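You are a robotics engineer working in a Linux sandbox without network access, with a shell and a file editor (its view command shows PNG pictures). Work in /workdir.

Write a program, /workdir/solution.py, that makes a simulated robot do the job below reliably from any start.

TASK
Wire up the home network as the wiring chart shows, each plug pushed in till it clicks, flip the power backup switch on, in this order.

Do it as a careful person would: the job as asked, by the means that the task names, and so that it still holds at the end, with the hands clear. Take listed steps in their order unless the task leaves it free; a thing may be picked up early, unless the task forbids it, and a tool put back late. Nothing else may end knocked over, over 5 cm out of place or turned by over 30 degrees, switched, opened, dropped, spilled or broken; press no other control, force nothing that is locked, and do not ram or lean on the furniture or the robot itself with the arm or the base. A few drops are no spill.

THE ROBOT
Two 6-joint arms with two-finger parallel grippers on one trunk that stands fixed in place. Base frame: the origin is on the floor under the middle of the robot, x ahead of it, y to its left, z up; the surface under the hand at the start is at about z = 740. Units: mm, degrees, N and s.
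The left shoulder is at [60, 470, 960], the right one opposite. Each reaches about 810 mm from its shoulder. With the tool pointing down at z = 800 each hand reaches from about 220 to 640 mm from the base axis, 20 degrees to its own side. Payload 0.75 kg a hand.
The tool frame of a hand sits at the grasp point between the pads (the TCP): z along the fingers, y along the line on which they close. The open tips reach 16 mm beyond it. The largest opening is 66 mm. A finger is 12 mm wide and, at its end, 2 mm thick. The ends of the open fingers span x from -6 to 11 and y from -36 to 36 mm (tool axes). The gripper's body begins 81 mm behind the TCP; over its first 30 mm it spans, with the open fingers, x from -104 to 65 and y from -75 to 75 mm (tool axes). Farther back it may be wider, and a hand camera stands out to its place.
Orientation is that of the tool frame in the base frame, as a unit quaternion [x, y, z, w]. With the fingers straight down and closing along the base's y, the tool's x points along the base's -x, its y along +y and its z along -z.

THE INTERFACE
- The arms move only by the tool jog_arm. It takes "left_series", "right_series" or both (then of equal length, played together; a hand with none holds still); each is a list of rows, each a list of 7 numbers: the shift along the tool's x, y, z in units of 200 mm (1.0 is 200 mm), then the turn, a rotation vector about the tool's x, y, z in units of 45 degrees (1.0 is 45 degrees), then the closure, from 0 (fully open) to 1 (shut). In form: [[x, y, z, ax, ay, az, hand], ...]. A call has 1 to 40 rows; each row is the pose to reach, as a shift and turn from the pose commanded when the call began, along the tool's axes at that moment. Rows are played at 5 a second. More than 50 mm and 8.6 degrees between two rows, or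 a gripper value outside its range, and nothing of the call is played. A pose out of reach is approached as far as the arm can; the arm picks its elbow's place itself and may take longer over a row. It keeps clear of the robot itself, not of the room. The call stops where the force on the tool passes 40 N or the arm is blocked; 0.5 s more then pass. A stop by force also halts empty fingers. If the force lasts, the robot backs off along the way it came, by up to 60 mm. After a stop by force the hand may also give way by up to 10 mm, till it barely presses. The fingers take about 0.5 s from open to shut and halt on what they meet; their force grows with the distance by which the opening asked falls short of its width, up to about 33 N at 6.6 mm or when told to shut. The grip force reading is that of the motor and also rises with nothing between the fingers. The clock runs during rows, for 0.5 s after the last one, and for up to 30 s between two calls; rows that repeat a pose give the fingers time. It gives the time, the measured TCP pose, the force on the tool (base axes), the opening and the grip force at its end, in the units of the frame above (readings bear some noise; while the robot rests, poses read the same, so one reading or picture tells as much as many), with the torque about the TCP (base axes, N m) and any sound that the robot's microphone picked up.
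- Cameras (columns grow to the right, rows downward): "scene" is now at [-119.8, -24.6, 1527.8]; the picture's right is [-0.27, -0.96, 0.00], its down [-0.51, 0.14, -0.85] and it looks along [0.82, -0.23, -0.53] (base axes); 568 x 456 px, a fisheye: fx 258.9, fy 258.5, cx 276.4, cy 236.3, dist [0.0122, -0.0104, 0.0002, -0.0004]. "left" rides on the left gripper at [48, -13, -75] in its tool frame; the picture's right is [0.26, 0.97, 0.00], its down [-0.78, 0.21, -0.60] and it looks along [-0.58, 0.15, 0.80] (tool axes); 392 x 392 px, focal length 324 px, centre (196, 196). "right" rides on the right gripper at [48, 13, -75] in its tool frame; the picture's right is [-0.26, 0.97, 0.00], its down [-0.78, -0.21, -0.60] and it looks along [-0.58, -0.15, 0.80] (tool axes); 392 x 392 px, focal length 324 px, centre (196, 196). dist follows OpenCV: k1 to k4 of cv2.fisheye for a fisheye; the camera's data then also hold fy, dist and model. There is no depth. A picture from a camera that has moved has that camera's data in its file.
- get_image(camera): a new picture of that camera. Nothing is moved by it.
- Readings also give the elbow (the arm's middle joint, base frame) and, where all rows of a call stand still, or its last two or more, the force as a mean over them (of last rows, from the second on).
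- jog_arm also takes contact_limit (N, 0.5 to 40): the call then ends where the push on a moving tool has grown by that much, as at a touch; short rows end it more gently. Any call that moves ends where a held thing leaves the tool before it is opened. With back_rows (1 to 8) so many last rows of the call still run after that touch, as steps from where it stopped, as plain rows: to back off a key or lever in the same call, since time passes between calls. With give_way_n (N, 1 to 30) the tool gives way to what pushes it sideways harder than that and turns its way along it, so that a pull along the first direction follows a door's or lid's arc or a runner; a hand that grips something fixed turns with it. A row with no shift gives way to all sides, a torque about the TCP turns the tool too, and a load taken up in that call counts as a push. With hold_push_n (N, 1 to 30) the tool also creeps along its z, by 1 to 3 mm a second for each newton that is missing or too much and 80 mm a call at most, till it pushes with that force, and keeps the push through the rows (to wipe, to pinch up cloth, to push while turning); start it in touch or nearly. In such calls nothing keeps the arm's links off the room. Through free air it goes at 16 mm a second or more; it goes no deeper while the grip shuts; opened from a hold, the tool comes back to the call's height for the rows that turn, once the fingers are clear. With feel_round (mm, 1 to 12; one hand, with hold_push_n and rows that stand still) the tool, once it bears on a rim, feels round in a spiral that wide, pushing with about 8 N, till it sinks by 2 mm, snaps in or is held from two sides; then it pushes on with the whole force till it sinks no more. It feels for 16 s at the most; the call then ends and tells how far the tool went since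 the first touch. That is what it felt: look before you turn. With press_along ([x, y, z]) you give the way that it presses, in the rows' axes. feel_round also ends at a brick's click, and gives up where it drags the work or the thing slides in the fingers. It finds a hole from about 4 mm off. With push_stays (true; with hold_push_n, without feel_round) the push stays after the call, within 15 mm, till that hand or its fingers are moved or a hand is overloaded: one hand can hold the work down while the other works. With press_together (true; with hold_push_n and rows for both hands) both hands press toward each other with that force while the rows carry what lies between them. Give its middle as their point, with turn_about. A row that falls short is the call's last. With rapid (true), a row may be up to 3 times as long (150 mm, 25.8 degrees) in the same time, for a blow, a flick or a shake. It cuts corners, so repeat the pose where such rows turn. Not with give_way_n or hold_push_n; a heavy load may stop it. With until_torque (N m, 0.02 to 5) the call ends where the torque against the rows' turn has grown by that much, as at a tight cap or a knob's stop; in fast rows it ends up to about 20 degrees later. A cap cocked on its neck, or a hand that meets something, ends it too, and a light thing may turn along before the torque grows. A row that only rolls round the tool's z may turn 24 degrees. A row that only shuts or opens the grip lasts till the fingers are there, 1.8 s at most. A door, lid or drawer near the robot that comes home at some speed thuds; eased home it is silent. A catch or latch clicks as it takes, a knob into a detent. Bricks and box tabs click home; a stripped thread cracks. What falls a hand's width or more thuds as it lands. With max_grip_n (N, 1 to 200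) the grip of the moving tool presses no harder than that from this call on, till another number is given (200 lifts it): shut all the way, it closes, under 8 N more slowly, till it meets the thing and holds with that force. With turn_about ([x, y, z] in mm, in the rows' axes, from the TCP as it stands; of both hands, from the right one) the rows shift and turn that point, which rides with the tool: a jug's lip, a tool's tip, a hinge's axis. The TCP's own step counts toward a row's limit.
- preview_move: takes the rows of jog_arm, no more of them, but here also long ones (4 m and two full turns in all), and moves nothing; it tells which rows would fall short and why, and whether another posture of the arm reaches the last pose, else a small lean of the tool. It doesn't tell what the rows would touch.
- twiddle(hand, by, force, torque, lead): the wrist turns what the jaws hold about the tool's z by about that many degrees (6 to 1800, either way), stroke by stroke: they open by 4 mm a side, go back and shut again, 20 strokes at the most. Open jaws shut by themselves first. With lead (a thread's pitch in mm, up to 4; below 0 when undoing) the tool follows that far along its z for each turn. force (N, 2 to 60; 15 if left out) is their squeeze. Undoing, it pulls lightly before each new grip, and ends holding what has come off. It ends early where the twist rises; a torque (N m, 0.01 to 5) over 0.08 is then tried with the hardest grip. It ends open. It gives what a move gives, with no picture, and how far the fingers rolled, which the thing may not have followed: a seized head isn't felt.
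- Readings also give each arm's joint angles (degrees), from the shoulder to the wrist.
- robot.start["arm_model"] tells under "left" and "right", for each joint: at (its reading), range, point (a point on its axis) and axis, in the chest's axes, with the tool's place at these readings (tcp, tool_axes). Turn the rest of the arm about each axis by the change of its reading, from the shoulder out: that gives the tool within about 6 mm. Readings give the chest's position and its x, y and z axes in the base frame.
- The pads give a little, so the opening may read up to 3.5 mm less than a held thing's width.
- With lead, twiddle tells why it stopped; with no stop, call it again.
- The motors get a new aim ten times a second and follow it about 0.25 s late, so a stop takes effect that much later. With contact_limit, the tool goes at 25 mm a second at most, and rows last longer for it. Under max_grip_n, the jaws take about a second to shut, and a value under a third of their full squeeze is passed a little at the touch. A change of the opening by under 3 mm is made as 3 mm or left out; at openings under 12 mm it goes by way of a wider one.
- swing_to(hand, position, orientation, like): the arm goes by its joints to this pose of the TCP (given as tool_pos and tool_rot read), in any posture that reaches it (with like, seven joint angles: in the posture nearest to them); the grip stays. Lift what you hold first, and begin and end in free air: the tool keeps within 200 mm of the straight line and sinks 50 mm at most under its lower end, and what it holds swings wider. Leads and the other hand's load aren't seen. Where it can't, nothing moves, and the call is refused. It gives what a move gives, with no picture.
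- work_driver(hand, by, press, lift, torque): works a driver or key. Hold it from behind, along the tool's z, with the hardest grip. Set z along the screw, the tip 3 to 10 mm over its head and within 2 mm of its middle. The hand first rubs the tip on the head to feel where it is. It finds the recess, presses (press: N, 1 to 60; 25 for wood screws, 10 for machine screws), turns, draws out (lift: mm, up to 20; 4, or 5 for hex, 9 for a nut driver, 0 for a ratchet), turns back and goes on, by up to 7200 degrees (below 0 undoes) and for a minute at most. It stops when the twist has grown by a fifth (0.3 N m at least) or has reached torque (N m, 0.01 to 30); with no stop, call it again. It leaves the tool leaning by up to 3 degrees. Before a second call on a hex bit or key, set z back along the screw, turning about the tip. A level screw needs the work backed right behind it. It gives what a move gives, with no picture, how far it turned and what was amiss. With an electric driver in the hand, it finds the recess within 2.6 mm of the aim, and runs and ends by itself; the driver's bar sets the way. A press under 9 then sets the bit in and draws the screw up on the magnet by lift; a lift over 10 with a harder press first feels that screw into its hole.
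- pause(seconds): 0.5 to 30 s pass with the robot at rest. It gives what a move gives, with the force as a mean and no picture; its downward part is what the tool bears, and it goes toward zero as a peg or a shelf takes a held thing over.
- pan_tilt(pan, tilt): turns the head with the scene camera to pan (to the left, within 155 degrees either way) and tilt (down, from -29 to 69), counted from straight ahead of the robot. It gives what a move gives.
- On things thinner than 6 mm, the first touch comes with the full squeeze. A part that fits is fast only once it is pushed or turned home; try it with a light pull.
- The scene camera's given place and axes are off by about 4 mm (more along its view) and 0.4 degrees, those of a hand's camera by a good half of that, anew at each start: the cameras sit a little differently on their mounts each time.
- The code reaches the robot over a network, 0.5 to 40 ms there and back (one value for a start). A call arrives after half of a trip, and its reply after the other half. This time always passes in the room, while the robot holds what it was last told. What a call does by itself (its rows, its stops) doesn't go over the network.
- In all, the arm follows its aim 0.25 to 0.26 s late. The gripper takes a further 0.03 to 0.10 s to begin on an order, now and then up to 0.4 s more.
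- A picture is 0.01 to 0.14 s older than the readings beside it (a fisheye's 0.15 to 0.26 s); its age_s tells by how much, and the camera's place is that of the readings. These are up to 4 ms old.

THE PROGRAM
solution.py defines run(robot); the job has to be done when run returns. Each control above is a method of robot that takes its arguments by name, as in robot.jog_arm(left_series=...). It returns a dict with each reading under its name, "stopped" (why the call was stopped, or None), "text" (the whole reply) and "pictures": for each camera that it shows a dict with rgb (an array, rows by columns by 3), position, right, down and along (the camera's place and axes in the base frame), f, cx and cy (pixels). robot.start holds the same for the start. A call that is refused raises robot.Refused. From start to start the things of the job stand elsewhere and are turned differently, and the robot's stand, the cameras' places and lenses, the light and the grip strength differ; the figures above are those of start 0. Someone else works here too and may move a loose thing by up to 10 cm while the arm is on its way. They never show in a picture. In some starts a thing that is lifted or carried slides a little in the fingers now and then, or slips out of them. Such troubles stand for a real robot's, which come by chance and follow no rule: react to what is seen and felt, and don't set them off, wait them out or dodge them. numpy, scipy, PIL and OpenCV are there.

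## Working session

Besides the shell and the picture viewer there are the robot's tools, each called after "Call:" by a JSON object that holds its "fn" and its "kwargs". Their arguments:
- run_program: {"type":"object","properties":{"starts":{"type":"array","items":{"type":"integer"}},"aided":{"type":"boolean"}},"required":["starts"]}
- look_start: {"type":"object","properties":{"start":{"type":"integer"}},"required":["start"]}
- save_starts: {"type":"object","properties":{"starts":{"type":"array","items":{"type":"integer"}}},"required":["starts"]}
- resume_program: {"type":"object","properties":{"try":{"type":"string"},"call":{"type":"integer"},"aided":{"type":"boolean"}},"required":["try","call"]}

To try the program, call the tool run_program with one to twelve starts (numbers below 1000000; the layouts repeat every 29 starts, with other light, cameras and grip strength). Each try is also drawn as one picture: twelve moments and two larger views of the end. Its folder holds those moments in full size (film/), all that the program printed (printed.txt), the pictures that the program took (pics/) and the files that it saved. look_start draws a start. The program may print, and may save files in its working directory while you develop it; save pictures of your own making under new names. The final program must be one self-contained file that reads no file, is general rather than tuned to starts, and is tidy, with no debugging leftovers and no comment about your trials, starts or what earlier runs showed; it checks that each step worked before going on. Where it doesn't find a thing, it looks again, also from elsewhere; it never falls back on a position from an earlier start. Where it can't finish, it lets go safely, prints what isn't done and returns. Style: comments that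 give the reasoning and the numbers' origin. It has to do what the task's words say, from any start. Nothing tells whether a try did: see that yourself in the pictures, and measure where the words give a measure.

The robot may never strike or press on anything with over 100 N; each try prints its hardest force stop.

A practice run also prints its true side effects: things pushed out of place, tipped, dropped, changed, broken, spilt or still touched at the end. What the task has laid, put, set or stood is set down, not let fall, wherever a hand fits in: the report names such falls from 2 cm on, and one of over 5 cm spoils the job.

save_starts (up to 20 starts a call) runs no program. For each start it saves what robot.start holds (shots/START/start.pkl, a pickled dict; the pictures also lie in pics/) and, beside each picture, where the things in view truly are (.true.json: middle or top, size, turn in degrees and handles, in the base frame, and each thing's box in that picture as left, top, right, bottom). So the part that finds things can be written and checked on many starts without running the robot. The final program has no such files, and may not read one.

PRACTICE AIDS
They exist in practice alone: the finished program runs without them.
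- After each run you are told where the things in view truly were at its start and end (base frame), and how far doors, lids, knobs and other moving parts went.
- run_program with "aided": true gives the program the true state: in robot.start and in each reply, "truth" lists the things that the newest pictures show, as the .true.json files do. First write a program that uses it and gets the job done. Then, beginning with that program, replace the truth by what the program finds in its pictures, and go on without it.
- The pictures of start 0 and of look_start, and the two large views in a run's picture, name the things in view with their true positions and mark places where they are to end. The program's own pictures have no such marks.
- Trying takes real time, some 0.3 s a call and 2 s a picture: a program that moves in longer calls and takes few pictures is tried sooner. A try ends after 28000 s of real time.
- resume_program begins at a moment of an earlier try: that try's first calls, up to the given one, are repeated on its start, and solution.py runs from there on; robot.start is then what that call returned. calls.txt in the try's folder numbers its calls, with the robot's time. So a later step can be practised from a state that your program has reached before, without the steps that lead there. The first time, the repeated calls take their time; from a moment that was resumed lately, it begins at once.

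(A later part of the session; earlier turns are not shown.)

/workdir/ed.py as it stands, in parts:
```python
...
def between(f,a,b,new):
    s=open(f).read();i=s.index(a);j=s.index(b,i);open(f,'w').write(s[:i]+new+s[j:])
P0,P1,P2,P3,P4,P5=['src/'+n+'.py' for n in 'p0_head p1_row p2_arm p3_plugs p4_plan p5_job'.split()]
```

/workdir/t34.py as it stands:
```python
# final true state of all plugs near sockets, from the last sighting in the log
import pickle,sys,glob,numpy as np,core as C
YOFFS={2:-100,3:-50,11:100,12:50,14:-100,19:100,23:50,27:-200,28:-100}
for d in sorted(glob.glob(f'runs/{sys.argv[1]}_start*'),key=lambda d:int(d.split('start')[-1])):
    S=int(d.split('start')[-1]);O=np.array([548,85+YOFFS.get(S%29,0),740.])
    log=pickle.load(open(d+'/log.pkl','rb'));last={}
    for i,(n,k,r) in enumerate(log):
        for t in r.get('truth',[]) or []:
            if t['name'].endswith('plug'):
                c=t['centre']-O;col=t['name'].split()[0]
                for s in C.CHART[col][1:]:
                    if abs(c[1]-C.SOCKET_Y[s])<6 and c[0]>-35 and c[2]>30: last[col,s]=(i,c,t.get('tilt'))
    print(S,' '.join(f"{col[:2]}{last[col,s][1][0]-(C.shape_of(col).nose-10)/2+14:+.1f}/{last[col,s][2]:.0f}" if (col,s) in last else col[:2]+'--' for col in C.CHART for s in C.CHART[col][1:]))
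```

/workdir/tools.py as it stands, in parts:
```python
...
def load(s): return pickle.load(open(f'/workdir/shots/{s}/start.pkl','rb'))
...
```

Call:
{"fn": "run_program", "kwargs": {"starts": [1790,1819,1825,1838,1875,1916,1957,1977], "aided": true}}

```text
start 1790: the program ran to its end; ended at 1577 s after 1106 calls; force stops 0; side effects: none; picture: runs/044_start1790/film.png
truly, at the start (base frame, mm): yellow network lead middle [385.0, 153.0, 743.0]; yellow network plug middle [517.0, 181.0, 746.0], turned -92.0 degrees; orange power lead middle [336.0, 171.0, 746.0]; orange power plug middle [426.0, 139.0, 746.0], turned -127.0 degrees; orange power plug middle [405.0, 103.0, 746.0], turned -116.0 degrees; black power lead middle [335.0, 332.0, 743.0]; black power plug middle [426.0, 372.0, 746.0], turned -85.0 degrees; black power plug middle [431.0, 310.0, 746.0], turned -85.0 degrees; blue network lead middle [413.0, -171.0, 743.0]; blue network plug middle [523.0, -170.0, 746.0], turned -106.0 degrees; blue network plug middle [506.0, -229.0, 746.0], turned -106.0 degrees; purple usb lead middle [329.0, -284.0, 743.0]; purple usb plug middle [437.0, -287.0, 745.0], turned -108.0 degrees; purple usb plug middle [418.0, -346.0, 745.0], turned -108.0 degrees; green audio lead middle [394.0, 1.0, 743.0]; green audio plug middle [487.0, 78.0, 745.0], turned -65.0 degrees
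truly, at the end (base frame, mm): yellow network lead middle [427.0, 249.0, 760.0]; yellow network plug middle [536.0, 107.0, 780.0], turned -90.0 degrees; orange power lead middle [442.0, 306.0, 764.0]; black power lead middle [442.0, 185.0, 761.0]; black power plug middle [534.0, 220.0, 780.0], turned -90.0 degrees; black power plug middle [534.0, 151.0, 780.0], turned -90.0 degrees; blue network lead middle [433.0, 9.0, 761.0]; blue network plug middle [535.0, 63.0, 780.0], turned -90.0 degrees; purple usb lead middle [434.0, -153.0, 761.0]; green audio lead middle [427.0, -221.0, 761.0]; memory module middle [400.0, -615.0, 769.0], turned -90.0 degrees; memory module middle [444.0, -615.0, 769.0], turned -90.0 degrees; blue tape gun middle [412.0, 614.0, 769.0], turned 10.0 degrees; network card middle [484.0, -612.0, 778.0], turned -90.0 degrees; graphics card middle [540.0, -614.0, 782.0], turned -90.0 degrees; slotted foam holder middle [518.0, -615.0, 754.0], turned -90.0 degrees
truly, parts that move: power backup switch turns from -11 (shut) to 11 (open) degrees: -11 at the start, -11 to 11 on the way, 11 at the end
All is wired, and the switch is on.

start 1819: the program ran to its end; ended at 1657 s after 1159 calls; force stops 0; side effects: none; picture: runs/044_start1819/film.png
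truly, at the start (base frame, mm): yellow network lead middle [385.0, 153.0, 743.0]; yellow network plug middle [517.0, 181.0, 746.0], turned -92.0 degrees; yellow network plug middle [515.0, 119.0, 746.0], turned -93.0 degrees; orange power lead middle [336.0, 171.0, 746.0]; orange power plug middle [426.0, 139.0, 746.0], turned -127.0 degrees; orange power plug middle [405.0, 103.0, 746.0], turned -116.0 degrees; black power lead middle [335.0, 332.0, 743.0]; black power plug middle [426.0, 372.0, 746.0], turned -85.0 degrees; black power plug middle [431.0, 310.0, 746.0], turned -85.0 degrees; blue network lead middle [413.0, -171.0, 743.0]; blue network plug middle [523.0, -170.0, 746.0], turned -106.0 degrees; blue network plug middle [506.0, -229.0, 746.0], turned -106.0 degrees; purple usb lead middle [329.0, -284.0, 743.0]; purple usb plug middle [437.0, -287.0, 745.0], turned -108.0 degrees; purple usb plug middle [418.0, -346.0, 745.0], turned -108.0 degrees; green audio lead middle [394.0, 1.0, 743.0]
truly, at the end (base frame, mm): yellow network lead middle [427.0, 248.0, 760.0]; yellow network plug middle [536.0, 107.0, 780.0], turned -90.0 degrees; orange power lead middle [442.0, 306.0, 765.0]; black power lead middle [442.0, 185.0, 761.0]; black power plug middle [534.0, 220.0, 779.0], turned -90.0 degrees; black power plug middle [534.0, 151.0, 780.0], turned -90.0 degrees; blue network lead middle [433.0, 8.0, 761.0]; blue network plug middle [535.0, 63.0, 780.0], turned -90.0 degrees; purple usb lead middle [434.0, -152.0, 762.0]; green audio lead middle [427.0, -221.0, 761.0]; memory module middle [400.0, -615.0, 769.0], turned -90.0 degrees; memory module middle [444.0, -615.0, 769.0], turned -90.0 degrees; network card middle [484.0, -612.0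, 778.0], turned -90.0 degrees; blue tape gun middle [412.0, 614.0, 769.0], turned 10.0 degrees; graphics card middle [540.0, -614.0, 782.0], turned -90.0 degrees; slotted foam holder middle [518.0, -615.0, 754.0], turned -90.0 degrees
truly, parts that move: power backup switch turns from -11 (shut) to 11 (open) degrees: -11 at the start, -11 to 11 on the way, 11 at the end
All is wired, and the switch is on.

start 1825: the program ran to its end; ended at 1732 s after 1183 calls; force stops 0; side effects: none; picture: runs/044_start1825/film.png
truly, at the start (base frame, mm): yellow network lead middle [329.0, 11.0, 743.0]; yellow network plug middle [461.0, 37.0, 746.0], turned -92.0 degrees; orange power lead middle [429.0, -106.0, 743.0]; black power lead middle [439.0, 262.0, 743.0]; black power plug middle [538.0, 254.0, 746.0], turned -113.0 degrees; black power plug middle [513.0, 197.0, 746.0], turned -113.0 degrees; blue network lead middle [321.0, -303.0, 743.0]; blue network plug middle [431.0, -314.0, 746.0], turned -112.0 degrees; blue network plug middle [407.0, -371.0, 746.0], turned -112.0 degrees; purple usb lead middle [388.0, -452.0, 743.0]; purple usb plug middle [491.0, -488.0, 745.0], turned -126.0 degrees; purple usb plug middle [455.0, -538.0, 745.0], turned -126.0 degrees; green audio lead middle [318.0, -214.0, 743.0]; green audio plug middle [426.0, -160.0, 745.0], turned -77.0 degrees; green audio plug middle [439.0, -221.0, 745.0], turned -77.0 degrees; power backup switch middle [606.0, 45.0, 811.0], turned to -11.0 degrees (shut -11.0, open 11.0)
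truly, at the end (base frame, mm): yellow network lead middle [427.0, 48.0, 759.0]; yellow network plug middle [536.0, -93.0, 780.0], turned -90.0 degrees; orange power lead middle [441.0, 103.0, 770.0]; orange power plug middle [534.0, 70.0, 780.0], turned 90.0 degrees; black power lead middle [441.0, -15.0, 764.0]; black power plug middle [533.0, 20.0, 779.0], turned -89.0 degrees; black power plug middle [534.0, -48.0, 780.0], turned -91.0 degrees; blue network lead middle [433.0, -191.0, 761.0]; purple usb lead middle [434.0, -352.0, 762.0]; purple usb plug middle [534.0, -290.0, 780.0], turned -90.0 degrees; purple usb plug middle [534.0, -415.0, 779.0], turned -90.0 degrees; green audio lead middle [428.0, -421.0, 761.0]; green audio plug middle [536.0, -334.0, 780.0], turned -90.0 degrees; green audio plug middle [536.0, -507.0, 780.0], turned -90.0 degrees; power backup switch middle [606.0, 45.0, 811.0], turned to 11.0 degrees (shut -11.0, open 11.0); blue tape gun middle [412.0, 414.0, 769.0], turned 10.0 degrees
truly, parts that move: power backup switch turns from -11 (shut) to 11 (open) degrees: -11 at the start, -11 to 11 on the way, 11 at the end; brown carton back bottom flap turns from 90 (shut) to 0 (open) degrees: 0 at the start, 0 to 0 on the way, 0 at the end; brown carton back wall turns from 90 (shut) to 0 (open) degrees: 178 at the start, 178 to 178 on the way, 178 at the end; brown carton back top flap turns from 90 (shut) to 0 (open) degrees: 0 at the start, 0 to 0 on the way, 0 at the end
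All is wired, and the switch is on.

start 1838: the program ran to its end; ended at 1870 s after 1256 calls; force stops 0; side effects: none; picture: runs/044_start1838/film.png
truly, at the start (base frame, mm): yellow network lead middle [316.0, 356.0, 743.0]; yellow network plug middle [451.0, 356.0, 746.0], turned -101.0 degrees; yellow network plug middle [437.0, 296.0, 746.0], turned -104.0 degrees; orange power lead middle [328.0, 133.0, 747.0]; black power lead middle [428.0, 418.0, 743.0]; black power plug middle [500.0, 486.0, 746.0], turned -65.0 degrees; black power plug middle [527.0, 430.0, 746.0], turned -65.0 degrees; blue network lead middle [333.0, -9.0, 743.0]; purple usb lead middle [412.0, -163.0, 743.0]; green audio lead middle [327.0, 136.0, 743.0]; power backup switch middle [606.0, 345.0, 811.0], turned to -11.0 degrees (shut -11.0, open 11.0); memory module middle [400.0, -515.0, 769.0], turned -90.0 degrees; memory module middle [444.0, -515.0, 769.0], turned -90.0 degrees; network card middle [484.0, -512.0, 778.0], turned -90.0 degrees; graphics card middle [540.0, -514.0, 782.0], turned -90.0 degrees; slotted foam holder middle [518.0, -515.0, 754.0], turned -90.0 degrees
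truly, at the end (base frame, mm): yellow network lead middle [427.0, 349.0, 758.0]; orange power lead middle [441.0, 405.0, 766.0]; black power lead middle [441.0, 285.0, 769.0]; blue network lead middle [432.0, 115.0, 768.0]; blue network plug middle [535.0, 54.0, 780.0], turned -90.0 degrees; purple usb lead middle [434.0, -53.0, 762.0]; purple usb plug middle [533.0, 10.0, 780.0], turned -90.0 degrees; green audio lead middle [428.0, -115.0, 768.0]; green audio plug middle [536.0, -34.0, 780.0], turned 90.0 degrees; memory module middle [400.0, -515.0, 769.0], turned -90.0 degrees; memory module middle [444.0, -515.0, 769.0], turned -90.0 degrees; network card middle [484.0, -512.0, 778.0], turned -90.0 degrees; graphics card middle [540.0, -514.0, 782.0], turned -90.0 degrees; slotted foam holder middle [518.0, -515.0, 754.0], turned -90.0 degrees; disk drive middle [588.0, -515.0, 786.0], turned -90.0 degrees; disk drive middle [634.0, -515.0, 786.0], turned -90.0 degrees
truly, parts that move: power backup switch turns from -11 (shut) to 11 (open) degrees: -11 at the start, -11 to 11 on the way, 11 at the end
orange plug: the fingers closed to 14.4 mm on the plug
All is wired, and the switch is on.

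start 1875: the program ran to its end; ended at 2175 s after 1420 calls; force stops 0; side effects: none; picture: runs/044_start1875/film.png
truly, at the start (base frame, mm): yellow network lead middle [354.0, 322.0, 743.0]; yellow network plug middle [488.0, 319.0, 746.0], turned -105.0 degrees; yellow network plug middle [473.0, 259.0, 746.0], turned -105.0 degrees; orange power lead middle [370.0, 131.0, 743.0]; orange power plug middle [428.0, 211.0, 746.0], turned -54.0 degrees; orange power plug middle [465.0, 161.0, 746.0], turned -54.0 degrees; black power lead middle [429.0, 503.0, 743.0]; black power plug middle [528.0, 506.0, 746.0], turned -70.0 degrees; blue network lead middle [367.0, -15.0, 743.0]; blue network plug middle [476.0, 2.0, 746.0], turned -98.0 degrees; blue network plug middle [468.0, -59.0, 746.0], turned -97.0 degrees; purple usb lead middle [279.0, -166.0, 743.0]; purple usb plug middle [377.0, -121.0, 745.0], turned -82.0 degrees; purple usb plug middle [386.0, -182.0, 745.0], turned -82.0 degrees; green audio lead middle [291.0, 68.0, 744.0]; green audio plug middle [389.0, 139.0, 746.0], turned -68.0 degrees
truly, at the end (base frame, mm): yellow network lead middle [427.0, 348.0, 758.0]; orange power lead middle [442.0, 406.0, 765.0]; black power lead middle [441.0, 286.0, 766.0]; blue network lead middle [433.0, 109.0, 761.0]; blue network plug middle [535.0, 54.0, 779.0], turned -90.0 degrees; purple usb lead middle [434.0, -51.0, 761.0]; purple usb plug middle [534.0, 10.0, 780.0], turned -90.0 degrees; green audio lead middle [433.0, -116.0, 773.0]; green audio plug middle [536.0, -34.0, 780.0], turned -9.0 degrees; memory module middle [400.0, -515.0, 769.0], turned -90.0 degrees; memory module middle [444.0, -515.0, 769.0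], turned -90.0 degrees; network card middle [484.0, -512.0, 778.0], turned -90.0 degrees; graphics card middle [540.0, -514.0, 782.0], turned -90.0 degrees; slotted foam holder middle [518.0, -515.0, 754.0], turned -90.0 degrees; disk drive middle [588.0, -515.0, 786.0], turned -90.0 degrees; disk drive middle [634.0, -515.0, 786.0], turned -90.0 degrees
truly, parts that move: power backup switch turns from -11 (shut) to 11 (open) degrees: -11 at the start, -11 to 10.9 on the way, 10.9 at the end
green plug: the plug is no longer where it was
green plug: the plug is no longer where it was
green lead: the fingers closed to 0.0 mm on the cable
All is wired, and the switch is on.

start 1916: the program ran to its end; ended at 1547 s after 1109 calls; force stops 0; side effects: none; picture: runs/044_start1916/film.png
truly, at the start (base frame, mm): yellow network lead middle [334.0, 132.0, 743.0]; yellow network plug middle [469.0, 127.0, 746.0], turned -106.0 degrees; yellow network plug middle [452.0, 67.0, 746.0], turned -106.0 degrees; orange power lead middle [413.0, 3.0, 743.0]; orange power plug middle [511.0, 14.0, 746.0], turned -102.0 degrees; orange power plug middle [499.0, -47.0, 746.0], turned -102.0 degrees; black power lead middle [419.0, 359.0, 743.0]; black power plug middle [517.0, 369.0, 746.0], turned -103.0 degrees; black power plug middle [504.0, 309.0, 746.0], turned -103.0 degrees; blue network lead middle [324.0, -277.0, 743.0]; blue network plug middle [430.0, -245.0, 746.0], turned -90.0 degrees; blue network plug middle [430.0, -307.0, 746.0], turned -90.0 degrees; purple usb lead middle [404.0, -394.0, 743.0]; green audio lead middle [387.0, -126.0, 743.0]; green audio plug middle [507.0, -144.0, 745.0], turned -113.0 degrees; green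 audio plug middle [482.0, -201.0, 745.0], turned -113.0 degrees
truly, at the end (base frame, mm): yellow network lead middle [427.0, 148.0, 759.0]; yellow network plug middle [536.0, 7.0, 780.0], turned -90.0 degrees; orange power lead middle [442.0, 206.0, 766.0]; black power lead middle [441.0, 85.0, 765.0]; black power plug middle [534.0, 120.0, 779.0], turned -89.0 degrees; black power plug middle [534.0, 51.0, 779.0], turned -90.0 degrees; blue network lead middle [433.0, -92.0, 761.0]; blue network plug middle [535.0, -37.0, 780.0], turned -90.0 degrees; purple usb lead middle [434.0, -253.0, 762.0]; purple usb plug middle [534.0, -315.0, 780.0], turned -90.0 degrees; green audio lead middle [428.0, -321.0, 760.0]; green audio plug middle [536.0, -407.0, 780.0], turned -90.0 degrees; blue tape gun middle [412.0, 514.0, 769.0], turned 10.0 degrees; memory module middle [400.0, -715.0, 769.0], turned -90.0 degrees; memory module middle [444.0, -715.0, 769.0], turned -90.0 degrees; network card middle [484.0, -712.0, 778.0], turned -90.0 degrees
truly, parts that move: power backup switch turns from -11 (shut) to 11 (open) degrees: -11 at the start, -11 to 11 on the way, 11 at the end; brown carton back bottom flap turns from 90 (shut) to 0 (open) degrees: 0 at the start, 0 to 0 on the way, 0 at the end; brown carton back wall turns from 90 (shut) to 0 (open) degrees: 178 at the start, 178 to 178 on the way, 178 at the end; brown carton back top flap turns from 90 (shut) to 0 (open) degrees: 0 at the start, 0 to 0 on the way, 0 at the end
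All is wired, and the switch is on.

start 1957: the program ran to its end; ended at 1603 s after 1104 calls; force stops 0; side effects: none; picture: runs/044_start1957/film.png
truly, at the start (base frame, mm): yellow network lead middle [366.0, 152.0, 743.0]; yellow network plug middle [500.0, 181.0, 746.0], turned -97.0 degrees; yellow network plug middle [492.0, 119.0, 746.0], turned -97.0 degrees; orange power lead middle [436.0, 98.0, 749.0]; orange power plug middle [532.0, 76.0, 746.0], turned -124.0 degrees; orange power plug middle [498.0, 24.0, 746.0], turned -124.0 degrees; black power lead middle [294.0, 212.0, 743.0]; black power plug middle [377.0, 266.0, 746.0], turned -76.0 degrees; black power plug middle [393.0, 206.0, 746.0], turned -76.0 degrees; blue network lead middle [329.0, -226.0, 743.0]; blue network plug middle [436.0, -252.0, 746.0], turned -120.0 degrees; blue network plug middle [405.0, -306.0, 746.0], turned -120.0 degrees; purple usb lead middle [364.0, -437.0, 743.0]; purple usb plug middle [449.0, -369.0, 745.0], turned -68.0 degrees; green audio lead middle [268.0, -40.0, 743.0]; green audio plug middle [379.0, 8.0, 745.0], turned -81.0 degrees
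truly, at the end (base frame, mm): yellow network lead middle [427.0, 145.0, 759.0]; yellow network plug middle [535.0, 7.0, 780.0], turned -90.0 degrees; orange power lead middle [442.0, 203.0, 769.0]; black power lead middle [441.0, 86.0, 765.0]; black power plug middle [534.0, 120.0, 780.0], turned -90.0 degrees; black power plug middle [534.0, 51.0, 780.0], turned -90.0 degrees; blue network lead middle [433.0, -91.0, 761.0]; blue network plug middle [536.0, -37.0, 780.0], turned -90.0 degrees; purple usb lead middle [434.0, -252.0, 762.0]; purple usb plug middle [534.0, -315.0, 780.0], turned -90.0 degrees; green audio lead middle [479.0, -305.0, 772.0]; green audio plug middle [536.0, -407.0, 780.0], turned -90.0 degrees; blue tape gun middle [412.0, 514.0, 769.0], turned 10.0 degrees; memory module middle [400.0, -715.0, 769.0], turned -90.0 degrees; memory module middle [444.0, -715.0, 769.0], turned -90.0 degrees; network card middle [484.0, -712.0, 778.0], turned -90.0 degrees
truly, parts that move: power backup switch turns from -11 (shut) to 11 (open) degrees: -11 at the start, -11 to 10.9 on the way, 10.9 at the end; brown carton back bottom flap turns from 90 (shut) to 0 (open) degrees: 0 at the start, 0 to 0 on the way, 0 at the end; brown carton back wall turns from 90 (shut) to 0 (open) degrees: 178 at the start, 178 to 178 on the way, 178 at the end; brown carton back top flap turns from 90 (shut) to 0 (open) degrees: 0 at the start, 0 to 0 on the way, 0 at the end
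All is wired, and the switch is on.

start 1977: the program ran to its end; ended at 1534 s after 1091 calls; force stops 0; side effects: none; picture: runs/044_start1977/film.png
truly, at the start (base frame, mm): yellow network lead middle [353.0, 287.0, 743.0]; yellow network plug middle [478.0, 337.0, 746.0], turned -81.0 degrees; yellow network plug middle [487.0, 276.0, 746.0], turned -82.0 degrees; orange power lead middle [368.0, 43.0, 743.0]; orange power plug middle [450.0, 99.0, 746.0], turned -74.0 degrees; orange power plug middle [467.0, 39.0, 746.0], turned -74.0 degrees; black power lead middle [285.0, 312.0, 744.0]; black power plug middle [369.0, 364.0, 746.0], turned -76.0 degrees; black power plug middle [384.0, 303.0, 746.0], turned -77.0 degrees; blue network lead middle [303.0, -78.0, 743.0]; blue network plug middle [406.0, -118.0, 746.0], turned -127.0 degrees; blue network plug middle [368.0, -167.0, 746.0], turned -127.0 degrees; purple usb lead middle [394.0, -274.0, 743.0]; purple usb plug middle [502.0, -282.0, 745.0], turned -110.0 degrees; green audio lead middle [389.0, -77.0, 748.0]; green audio plug middle [499.0, -29.0, 745.0], turned -82.0 degrees
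truly, at the end (base frame, mm): yellow network lead middle [427.0, 248.0, 759.0]; yellow network plug middle [536.0, 107.0, 780.0], turned -90.0 degrees; orange power lead middle [441.0, 306.0, 766.0]; black power lead middle [441.0, 186.0, 766.0]; black power plug middle [534.0, 220.0, 780.0], turned -90.0 degrees; black power plug middle [534.0, 151.0, 780.0], turned -90.0 degrees; blue network lead middle [433.0, 9.0, 761.0]; blue network plug middle [535.0, 63.0, 780.0], turned -90.0 degrees; purple usb lead middle [434.0, -152.0, 761.0]; green audio lead middle [427.0, -221.0, 763.0]; memory module middle [400.0, -615.0, 769.0], turned -90.0 degrees; memory module middle [444.0, -615.0, 769.0], turned -90.0 degrees; blue tape gun middle [412.0, 614.0, 769.0], turned 10.0 degrees; network card middle [484.0, -612.0, 778.0], turned -90.0 degrees; graphics card middle [540.0, -614.0, 782.0], turned -90.0 degrees; slotted foam holder middle [518.0, -615.0, 754.0], turned -90.0 degrees
truly, parts that move: power backup switch turns from -11 (shut) to 11 (open) degrees: -11 at the start, -11 to 10.9 on the way, 10.9 at the end
All is wired, and the switch is on.
```

```bash
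cd /workdir && cp -r src src_044 && python t34.py 044 | cut -c1-150; python t13.py 044 | cut -c1-150; python tr.py 044_start1875 | cut -c1-170; ls runs/043_start1586/pics | head -8; sed -n 1,75p src/p0_head.py
```

```text
1790 ye-0.5/90 ye+0.5/90 bl+0.0/91 bl+0.0/90 or+0.0/90 or+0.0/92 bl-0.5/91 bl-0.5/90 pu-0.5/92 pu-0.5/92 gr+0.0/90 gr+0.0/90
1819 ye+0.5/90 ye+0.5/90 bl+0.0/92 bl+0.0/91 or+0.0/89 or+0.0/90 bl-0.5/91 bl+0.5/90 pu+0.5/90 pu+0.5/90 gr+0.0/91 gr+0.0/90
1825 ye-0.5/91 ye+0.5/90 bl-1.0/92 bl+0.0/91 or+0.0/91 or+0.0/91 bl+0.5/90 bl+0.5/91 pu+0.5/90 pu+0.5/92 gr+0.0/90 gr+0.0/90
1838 ye+0.5/90 ye+0.5/90 bl+0.0/91 bl+0.0/93 or+0.0/89 or+0.0/90 bl-0.5/91 bl-0.5/90 pu-0.5/91 pu+0.5/91 gr+0.0/91 gr+0.0/91
1875 ye-0.5/90 ye-0.5/90 bl+0.0/90 bl+0.0/91 or+0.0/90 or+0.0/90 bl-0.5/90 bl-0.5/92 pu+0.5/90 pu-0.5/92 gr+0.0/91 gr+0.0/90
1916 ye+0.5/90 ye+0.5/90 bl+0.0/92 bl+0.0/92 or+0.0/90 or+0.0/90 bl-0.5/91 bl+0.5/90 pu-0.5/92 pu+0.5/90 gr+0.0/91 gr+0.0/90
1957 ye-0.5/90 ye-0.5/91 bl+0.0/90 bl+0.0/91 or+0.0/91 or+0.0/92 bl+0.5/90 bl+0.5/90 pu+0.5/90 pu+0.5/91 gr+0.0/90 gr+0.0/90
1977 ye-0.5/90 ye+0.5/90 bl+0.0/90 bl+0.0/90 or+0.0/91 or+0.0/90 bl-0.5/91 bl-0.5/92 pu-0.5/92 pu+0.5/90 gr+0.0/90 gr+0.0/90
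044_start1790 [(1083, 'click')] stops []
044_start1819 [(1138, 'click')] stops []
044_start1825 [(1153, 'click')] stops []
044_start1838 [(757, 'pop'), (1231, 'click')] stops []
044_start1875 [(1014, 'pop'), (1399, 'click')] stops []
044_start1916 [(1088, 'click')] stops []
044_start1957 [(1085, 'click')] stops []
044_start1977 [(1062, 'click')] stops []
044_start1875 [1419] H 13 m 1 b 0
   [242] black [-237 -85] yaw -103 x0.0 left p22 None room [0 0] cov 0 end 2 [-102 8 13] lay [-90 -72] -54
   [348] DRAG orange from call 325 left [(-223, -91, -51), (-245, -106, -51), (-245, -106, -51)] -> [(-139, 10, 38), (-104, -51, 36)]
   [687] green [-207 22] yaw 46 x0.5 left p26 None room [14 14] cov 0 end 1 [46 1 1] lay LIFT (-243, -116, -70, 0) (-138, -357, -60, -20) [-200 -140] lay [-190 -312] -76
   [785] green [-333 -302] yaw -164 x0.0 right p42 -219 room [14 14] cov 25 end 2 !plug is no longer where it w
   [803] SWEEP green 0 n=1
   [819] green [-334 -302] yaw -164 x0.0 right p42 -219 room [14 14] cov 25 end 2 !plug is no longer where it w
   [861] DRAG swings green from call 840 [] [[-225, -268], [-236, -398]] -> []
   [861] SWEEP green -40 n=0
   [934] DRAG swings green from call 912 [] [[-263, -375], [-199, -395]] -> []
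   [934] SWEEP green 40 n=0
   [1000] DRAG swings green from call 981 [] [[-232, -445], [-137, -395]] -> []
   [1000] SWEEP START OVER green
   [1058] DRAG after start over [(-263, -261, 115)]
   [1079] CHECK pop gr0.2/0.94 pu0.1/0.98 pu0.7/0.97 bl0.2/0.96 bl0.2/0.97 ye-0.1/0.96 bl-0.3/0.83 bl-0.1/0.91 bl-0.0/0.88 or0.5/1.00 or0.5/0.98 ye-0.2/0.98 11
   [1178] CHECK gr0.3/0.95 pu0.0/0.98 gr1.4/0.95 pu0.8/0.95 bl-0.1/0.95 bl0.3/0.97 ye0.1/0.96 bl-0.4/0.86 bl0.1/0.87 or0.2/0.99 or0.3/0.99 ye-0.2/0.98 12
   [1389] SWITCH False 
   [1403] SWITCH True click
   [1419] CHECK ye0.2/0.99 or0.5/0.98 or0.7/1.00 bl0.8/0.91 bl-0.1/0.83 bl-0.4/0.91 ye0.0/0.95 bl0.6/0.99 bl0.5/0.94 pu1.1/0.98 gr1.0/0.97 pu0.1/0.98 gr0.5/0.93 12
000_left.json
000_left.png
000_right.json
000_right.png
000_scene.json
000_scene.png
005_scene.json
005_scene.png
"""Wire up the home network as its chart shows, then switch the power backup on.

The arms' readings are off by several degrees, while a socket leaves about a millimetre of play.
So the row of devices serves as the measuring rod: every hand picture that shows it tells where
that camera truly is, and from many such pictures each arm learns its own joint offsets.  Plugs
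are found by colour, measured again in the fingers, lined up with their sockets and pushed home.

Lengths are in mm, angles in degrees unless said otherwise, poses are 4 x 4 matrices.  All work is
done in the row frame: its origin is on the table under the middle of the router's front, x points
into the sockets, y to the left and z up.
"""
from collections import Counter, namedtuple
from copy import copy
from functools import cache
from itertools import cycle, islice, product, takewhile

import cv2
import numpy as np
from scipy.spatial.transform import Rotation

cv2.setNumThreads(1)

# ------------------------------------------------------------------------------------------------
# The things of the job.  Their sizes were measured by triangulation in hand pictures; where the
# row stands and where the leads lie is found anew in the pictures.
# ------------------------------------------------------------------------------------------------
TABLE_Z = 740.0                 # the table top in the base frame, from the robot's description
BOARD = 18.0                    # thickness of the board that carries the devices
SOCKET_Z = 40.0                 # all sockets are at this height above the table

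# Middle, size, grey of case and print, then the print: on top (word, mm behind the front, height,
# width) and on the front (word, y of the socket under it, its kind, height, width).
Device = namedtuple('Device', 'y width depth height grey ink top front')
DEVICES = {
    'modem': Device(280, 100, 90, 45, .80, .10, [('MODEM', 26.5, 13.9, 75.2)],
                    [('LAN', 24, 'net', 8.9, 24.6), ('9V', -24, 'dc', 8.7, 14.7)]),
    'power backup': Device(160, 110, 100, 52, .15, .80,
                           [('POWER', 33.4, 12.6, 65.9), ('BACKUP', 14.2, 12.6, 74.4)],
                           [('9V', 25, 'dc', 8.7, 14.7), ('12V', -25, 'dc', 8.9, 21.6)]),
    'router': Device(0, 180, 110, 45, .85, .10, [('ROUTER', 32.3, 22.8, 137.6)],
                     [('12V', 66, 'dc', 8.9, 21.6), ('WAN', 22, 'net', 8.2, 28.6),
                      ('LAN 1', -22, 'net', 7.9, 33.7), ('LAN 2', -66, 'net', 7.9, 33.7)]),
    'mini computer': Device(-175, 140, 120, 52, .35, .85,
                            [('MINI', 39.2, 13.6, 37.8), ('COMPUTER', 18.2, 13.4, 108.6)],
                            [('LAN', 44, 'net', 8.9, 24.6), ('USB', 0, 'usb', 8.65, 24.8),
                             ('AUDIO', -44, 'jack', 7.6, 34.5)]),
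    'desktop disk': Device(-300, 80, 120, 48, .28, .85,
                           [('DESKTOP', 35.5, 9.35, 61.5), ('DISK', 21.3, 9.3, 30.2)],
                           [('USB', 0, 'usb', 8.65, 24.8)]),
    'desk speaker': Device(-392.5, 75, 80, 100, .28, .85,
                           [('DESK', 25.6, 9.1, 32.5), ('SPEAKER', 12.5, 9.0, 57.4)],
                           [('IN', 0, 'jack', 9.2, 11.2)]),
}
HOLES = {'net': (12.9, 9.1), 'usb': (13.0, 5.5), 'dc': (6.5, 6.5), 'jack': (4.5, 4.5)}
SOCKET_Y = {(name, word): d.y + y for name, d in DEVICES.items() for word, y, *_ in d.front}

# The wiring chart: each lead's colour, its kind of plug and the two sockets that it joins.  It
# sets no order.  A finished lead hangs over the loose ones, which then have to be dragged out and
# may roll over; so on each half of the row the plugs that have an upper side come first.
CHART = {
    'yellow': ('net', ('modem', 'LAN'), ('router', 'WAN')),
    'black': ('dc', ('power backup', '12V'), ('router', '12V')),
    'orange': ('dc', ('modem', '9V'), ('power backup', '9V')),
    'blue': ('net', ('router', 'LAN 1'), ('mini computer', 'LAN')),
    'purple': ('usb', ('mini computer', 'USB'), ('desktop disk', 'USB')),
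    'green': ('jack', ('mini computer', 'AUDIO'), ('desk speaker', 'IN')),
}


class Setback(Exception):
    """A step didn't work; the job goes on from a new look."""


# A picture that shows too little for a fit is a setback like any other.
TROUBLES = (Setback, ValueError, IndexError, cv2.error)
```

```bash
cd /workdir && cat > t65.py <<'E'
import json,cv2,numpy as np
YOFFS={2:-100,3:-50,11:100,12:50,14:-100,19:100,23:50,27:-200,28:-100}
runs=['044_start1977','043_start1586','044_start1790','043_start1617','043_start1647','043_start1677','043_start1707','043_start1737','044_start1825','043_start1768']
tiles=[]
for r in runs:
    S=int(r.split('start')[1]);J=json.load(open(f'runs/{r}/pics/005_scene.json'));im=cv2.imread(f'runs/{r}/pics/005_scene.png')
    y,z=np.meshgrid(np.linspace(260,-330,400),np.linspace(400,20,290))
    P=np.dstack([548+150+.3*z,y+85+YOFFS.get(S%29,0),740+z])-J['position']
    c=P@np.array([J['right'],J['down'],J['along']]).T
    K=np.array([[J['f'],0,J['cx']],[0,J['fy'],J['cy']],[0,0,1.]])
    p=cv2.fisheye.projectPoints(c.reshape(-1,1,3),np.zeros(3),np.zeros(3),K,np.array(J['dist']))[0].reshape(290,400,2).astype(np.float32)
    t=cv2.remap(im,p[...,0],p[...,1],cv2.INTER_CUBIC);cv2.putText(t,str(S%29),(4,20),0,.7,(0,255,255),2);tiles.append(t)
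tiles+=[0*t]*2
cv2.imwrite('v/a.png',np.vstack([np.hstack(tiles[i:i+4]) for i in (0,4,8)]))
E
python t65.py
```

```text
(no output)
```

View /workdir/v/a.png

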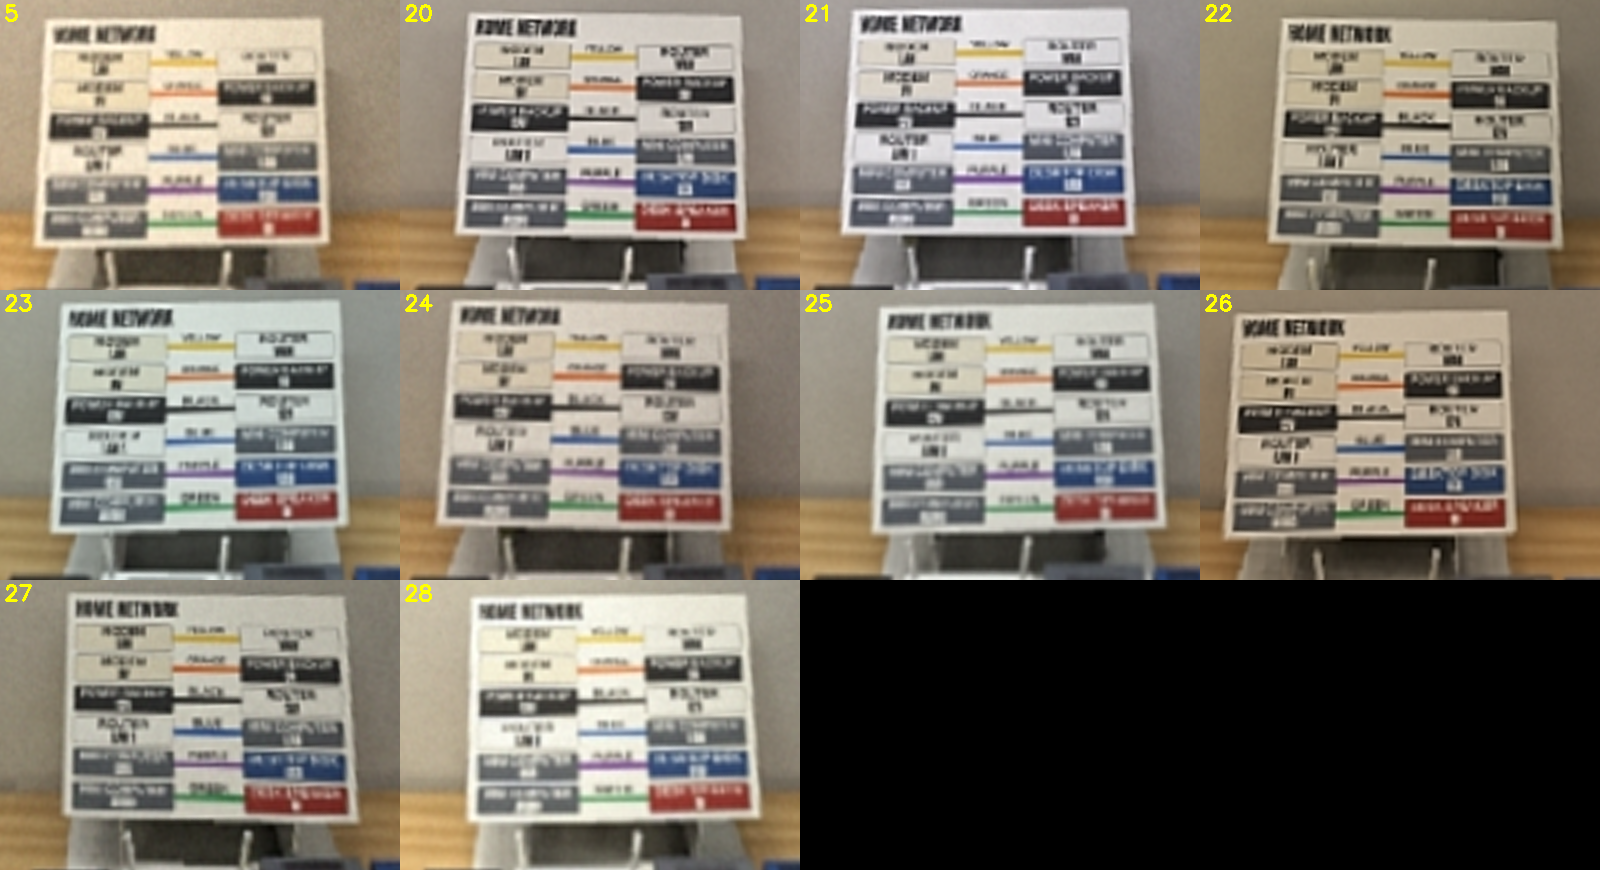

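```bash
cd /workdir && cat > fix8.py <<'E'
from ed import *
between(P0,"# The wiring chart: each","    'blue': ('net'","""# The wiring chart, row by row: each lead's colour, its kind of plug and the sockets that it joins.
CHART = {
    'yellow': ('net', ('modem', 'LAN'), ('router', 'WAN')),
    'orange': ('dc', ('modem', '9V'), ('power backup', '9V')),
    'black': ('dc', ('power backup', '12V'), ('router', '12V')),
""")
E
python fix8.py && ./build.sh j1.py && grep -n "The wiring chart" -A10 src/p0_head.py; python -c "print([(n,n%29) for n in (2030,2060,2090,2120,2150,2180,2210,2240,2270,2302,2336,2376)])"
```

```text
57:# The wiring chart, row by row: each lead's colour, its kind of plug and the sockets that it joins.
58-CHART = {
59-    'yellow': ('net', ('modem', 'LAN'), ('router', 'WAN')),
60-    'orange': ('dc', ('modem', '9V'), ('power backup', '9V')),
61-    'black': ('dc', ('power backup', '12V'), ('router', '12V')),
62-    'blue': ('net', ('router', 'LAN 1'), ('mini computer', 'LAN')),
63-    'purple': ('usb', ('mini computer', 'USB'), ('desktop disk', 'USB')),
64-    'green': ('jack', ('mini computer', 'AUDIO'), ('desk speaker', 'IN')),
65-}
66-
67-
[(2030, 0), (2060, 1), (2090, 2), (2120, 3), (2150, 4), (2180, 5), (2210, 6), (2240, 7), (2270, 8), (2302, 11), (2336, 16), (2376, 27)]
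```

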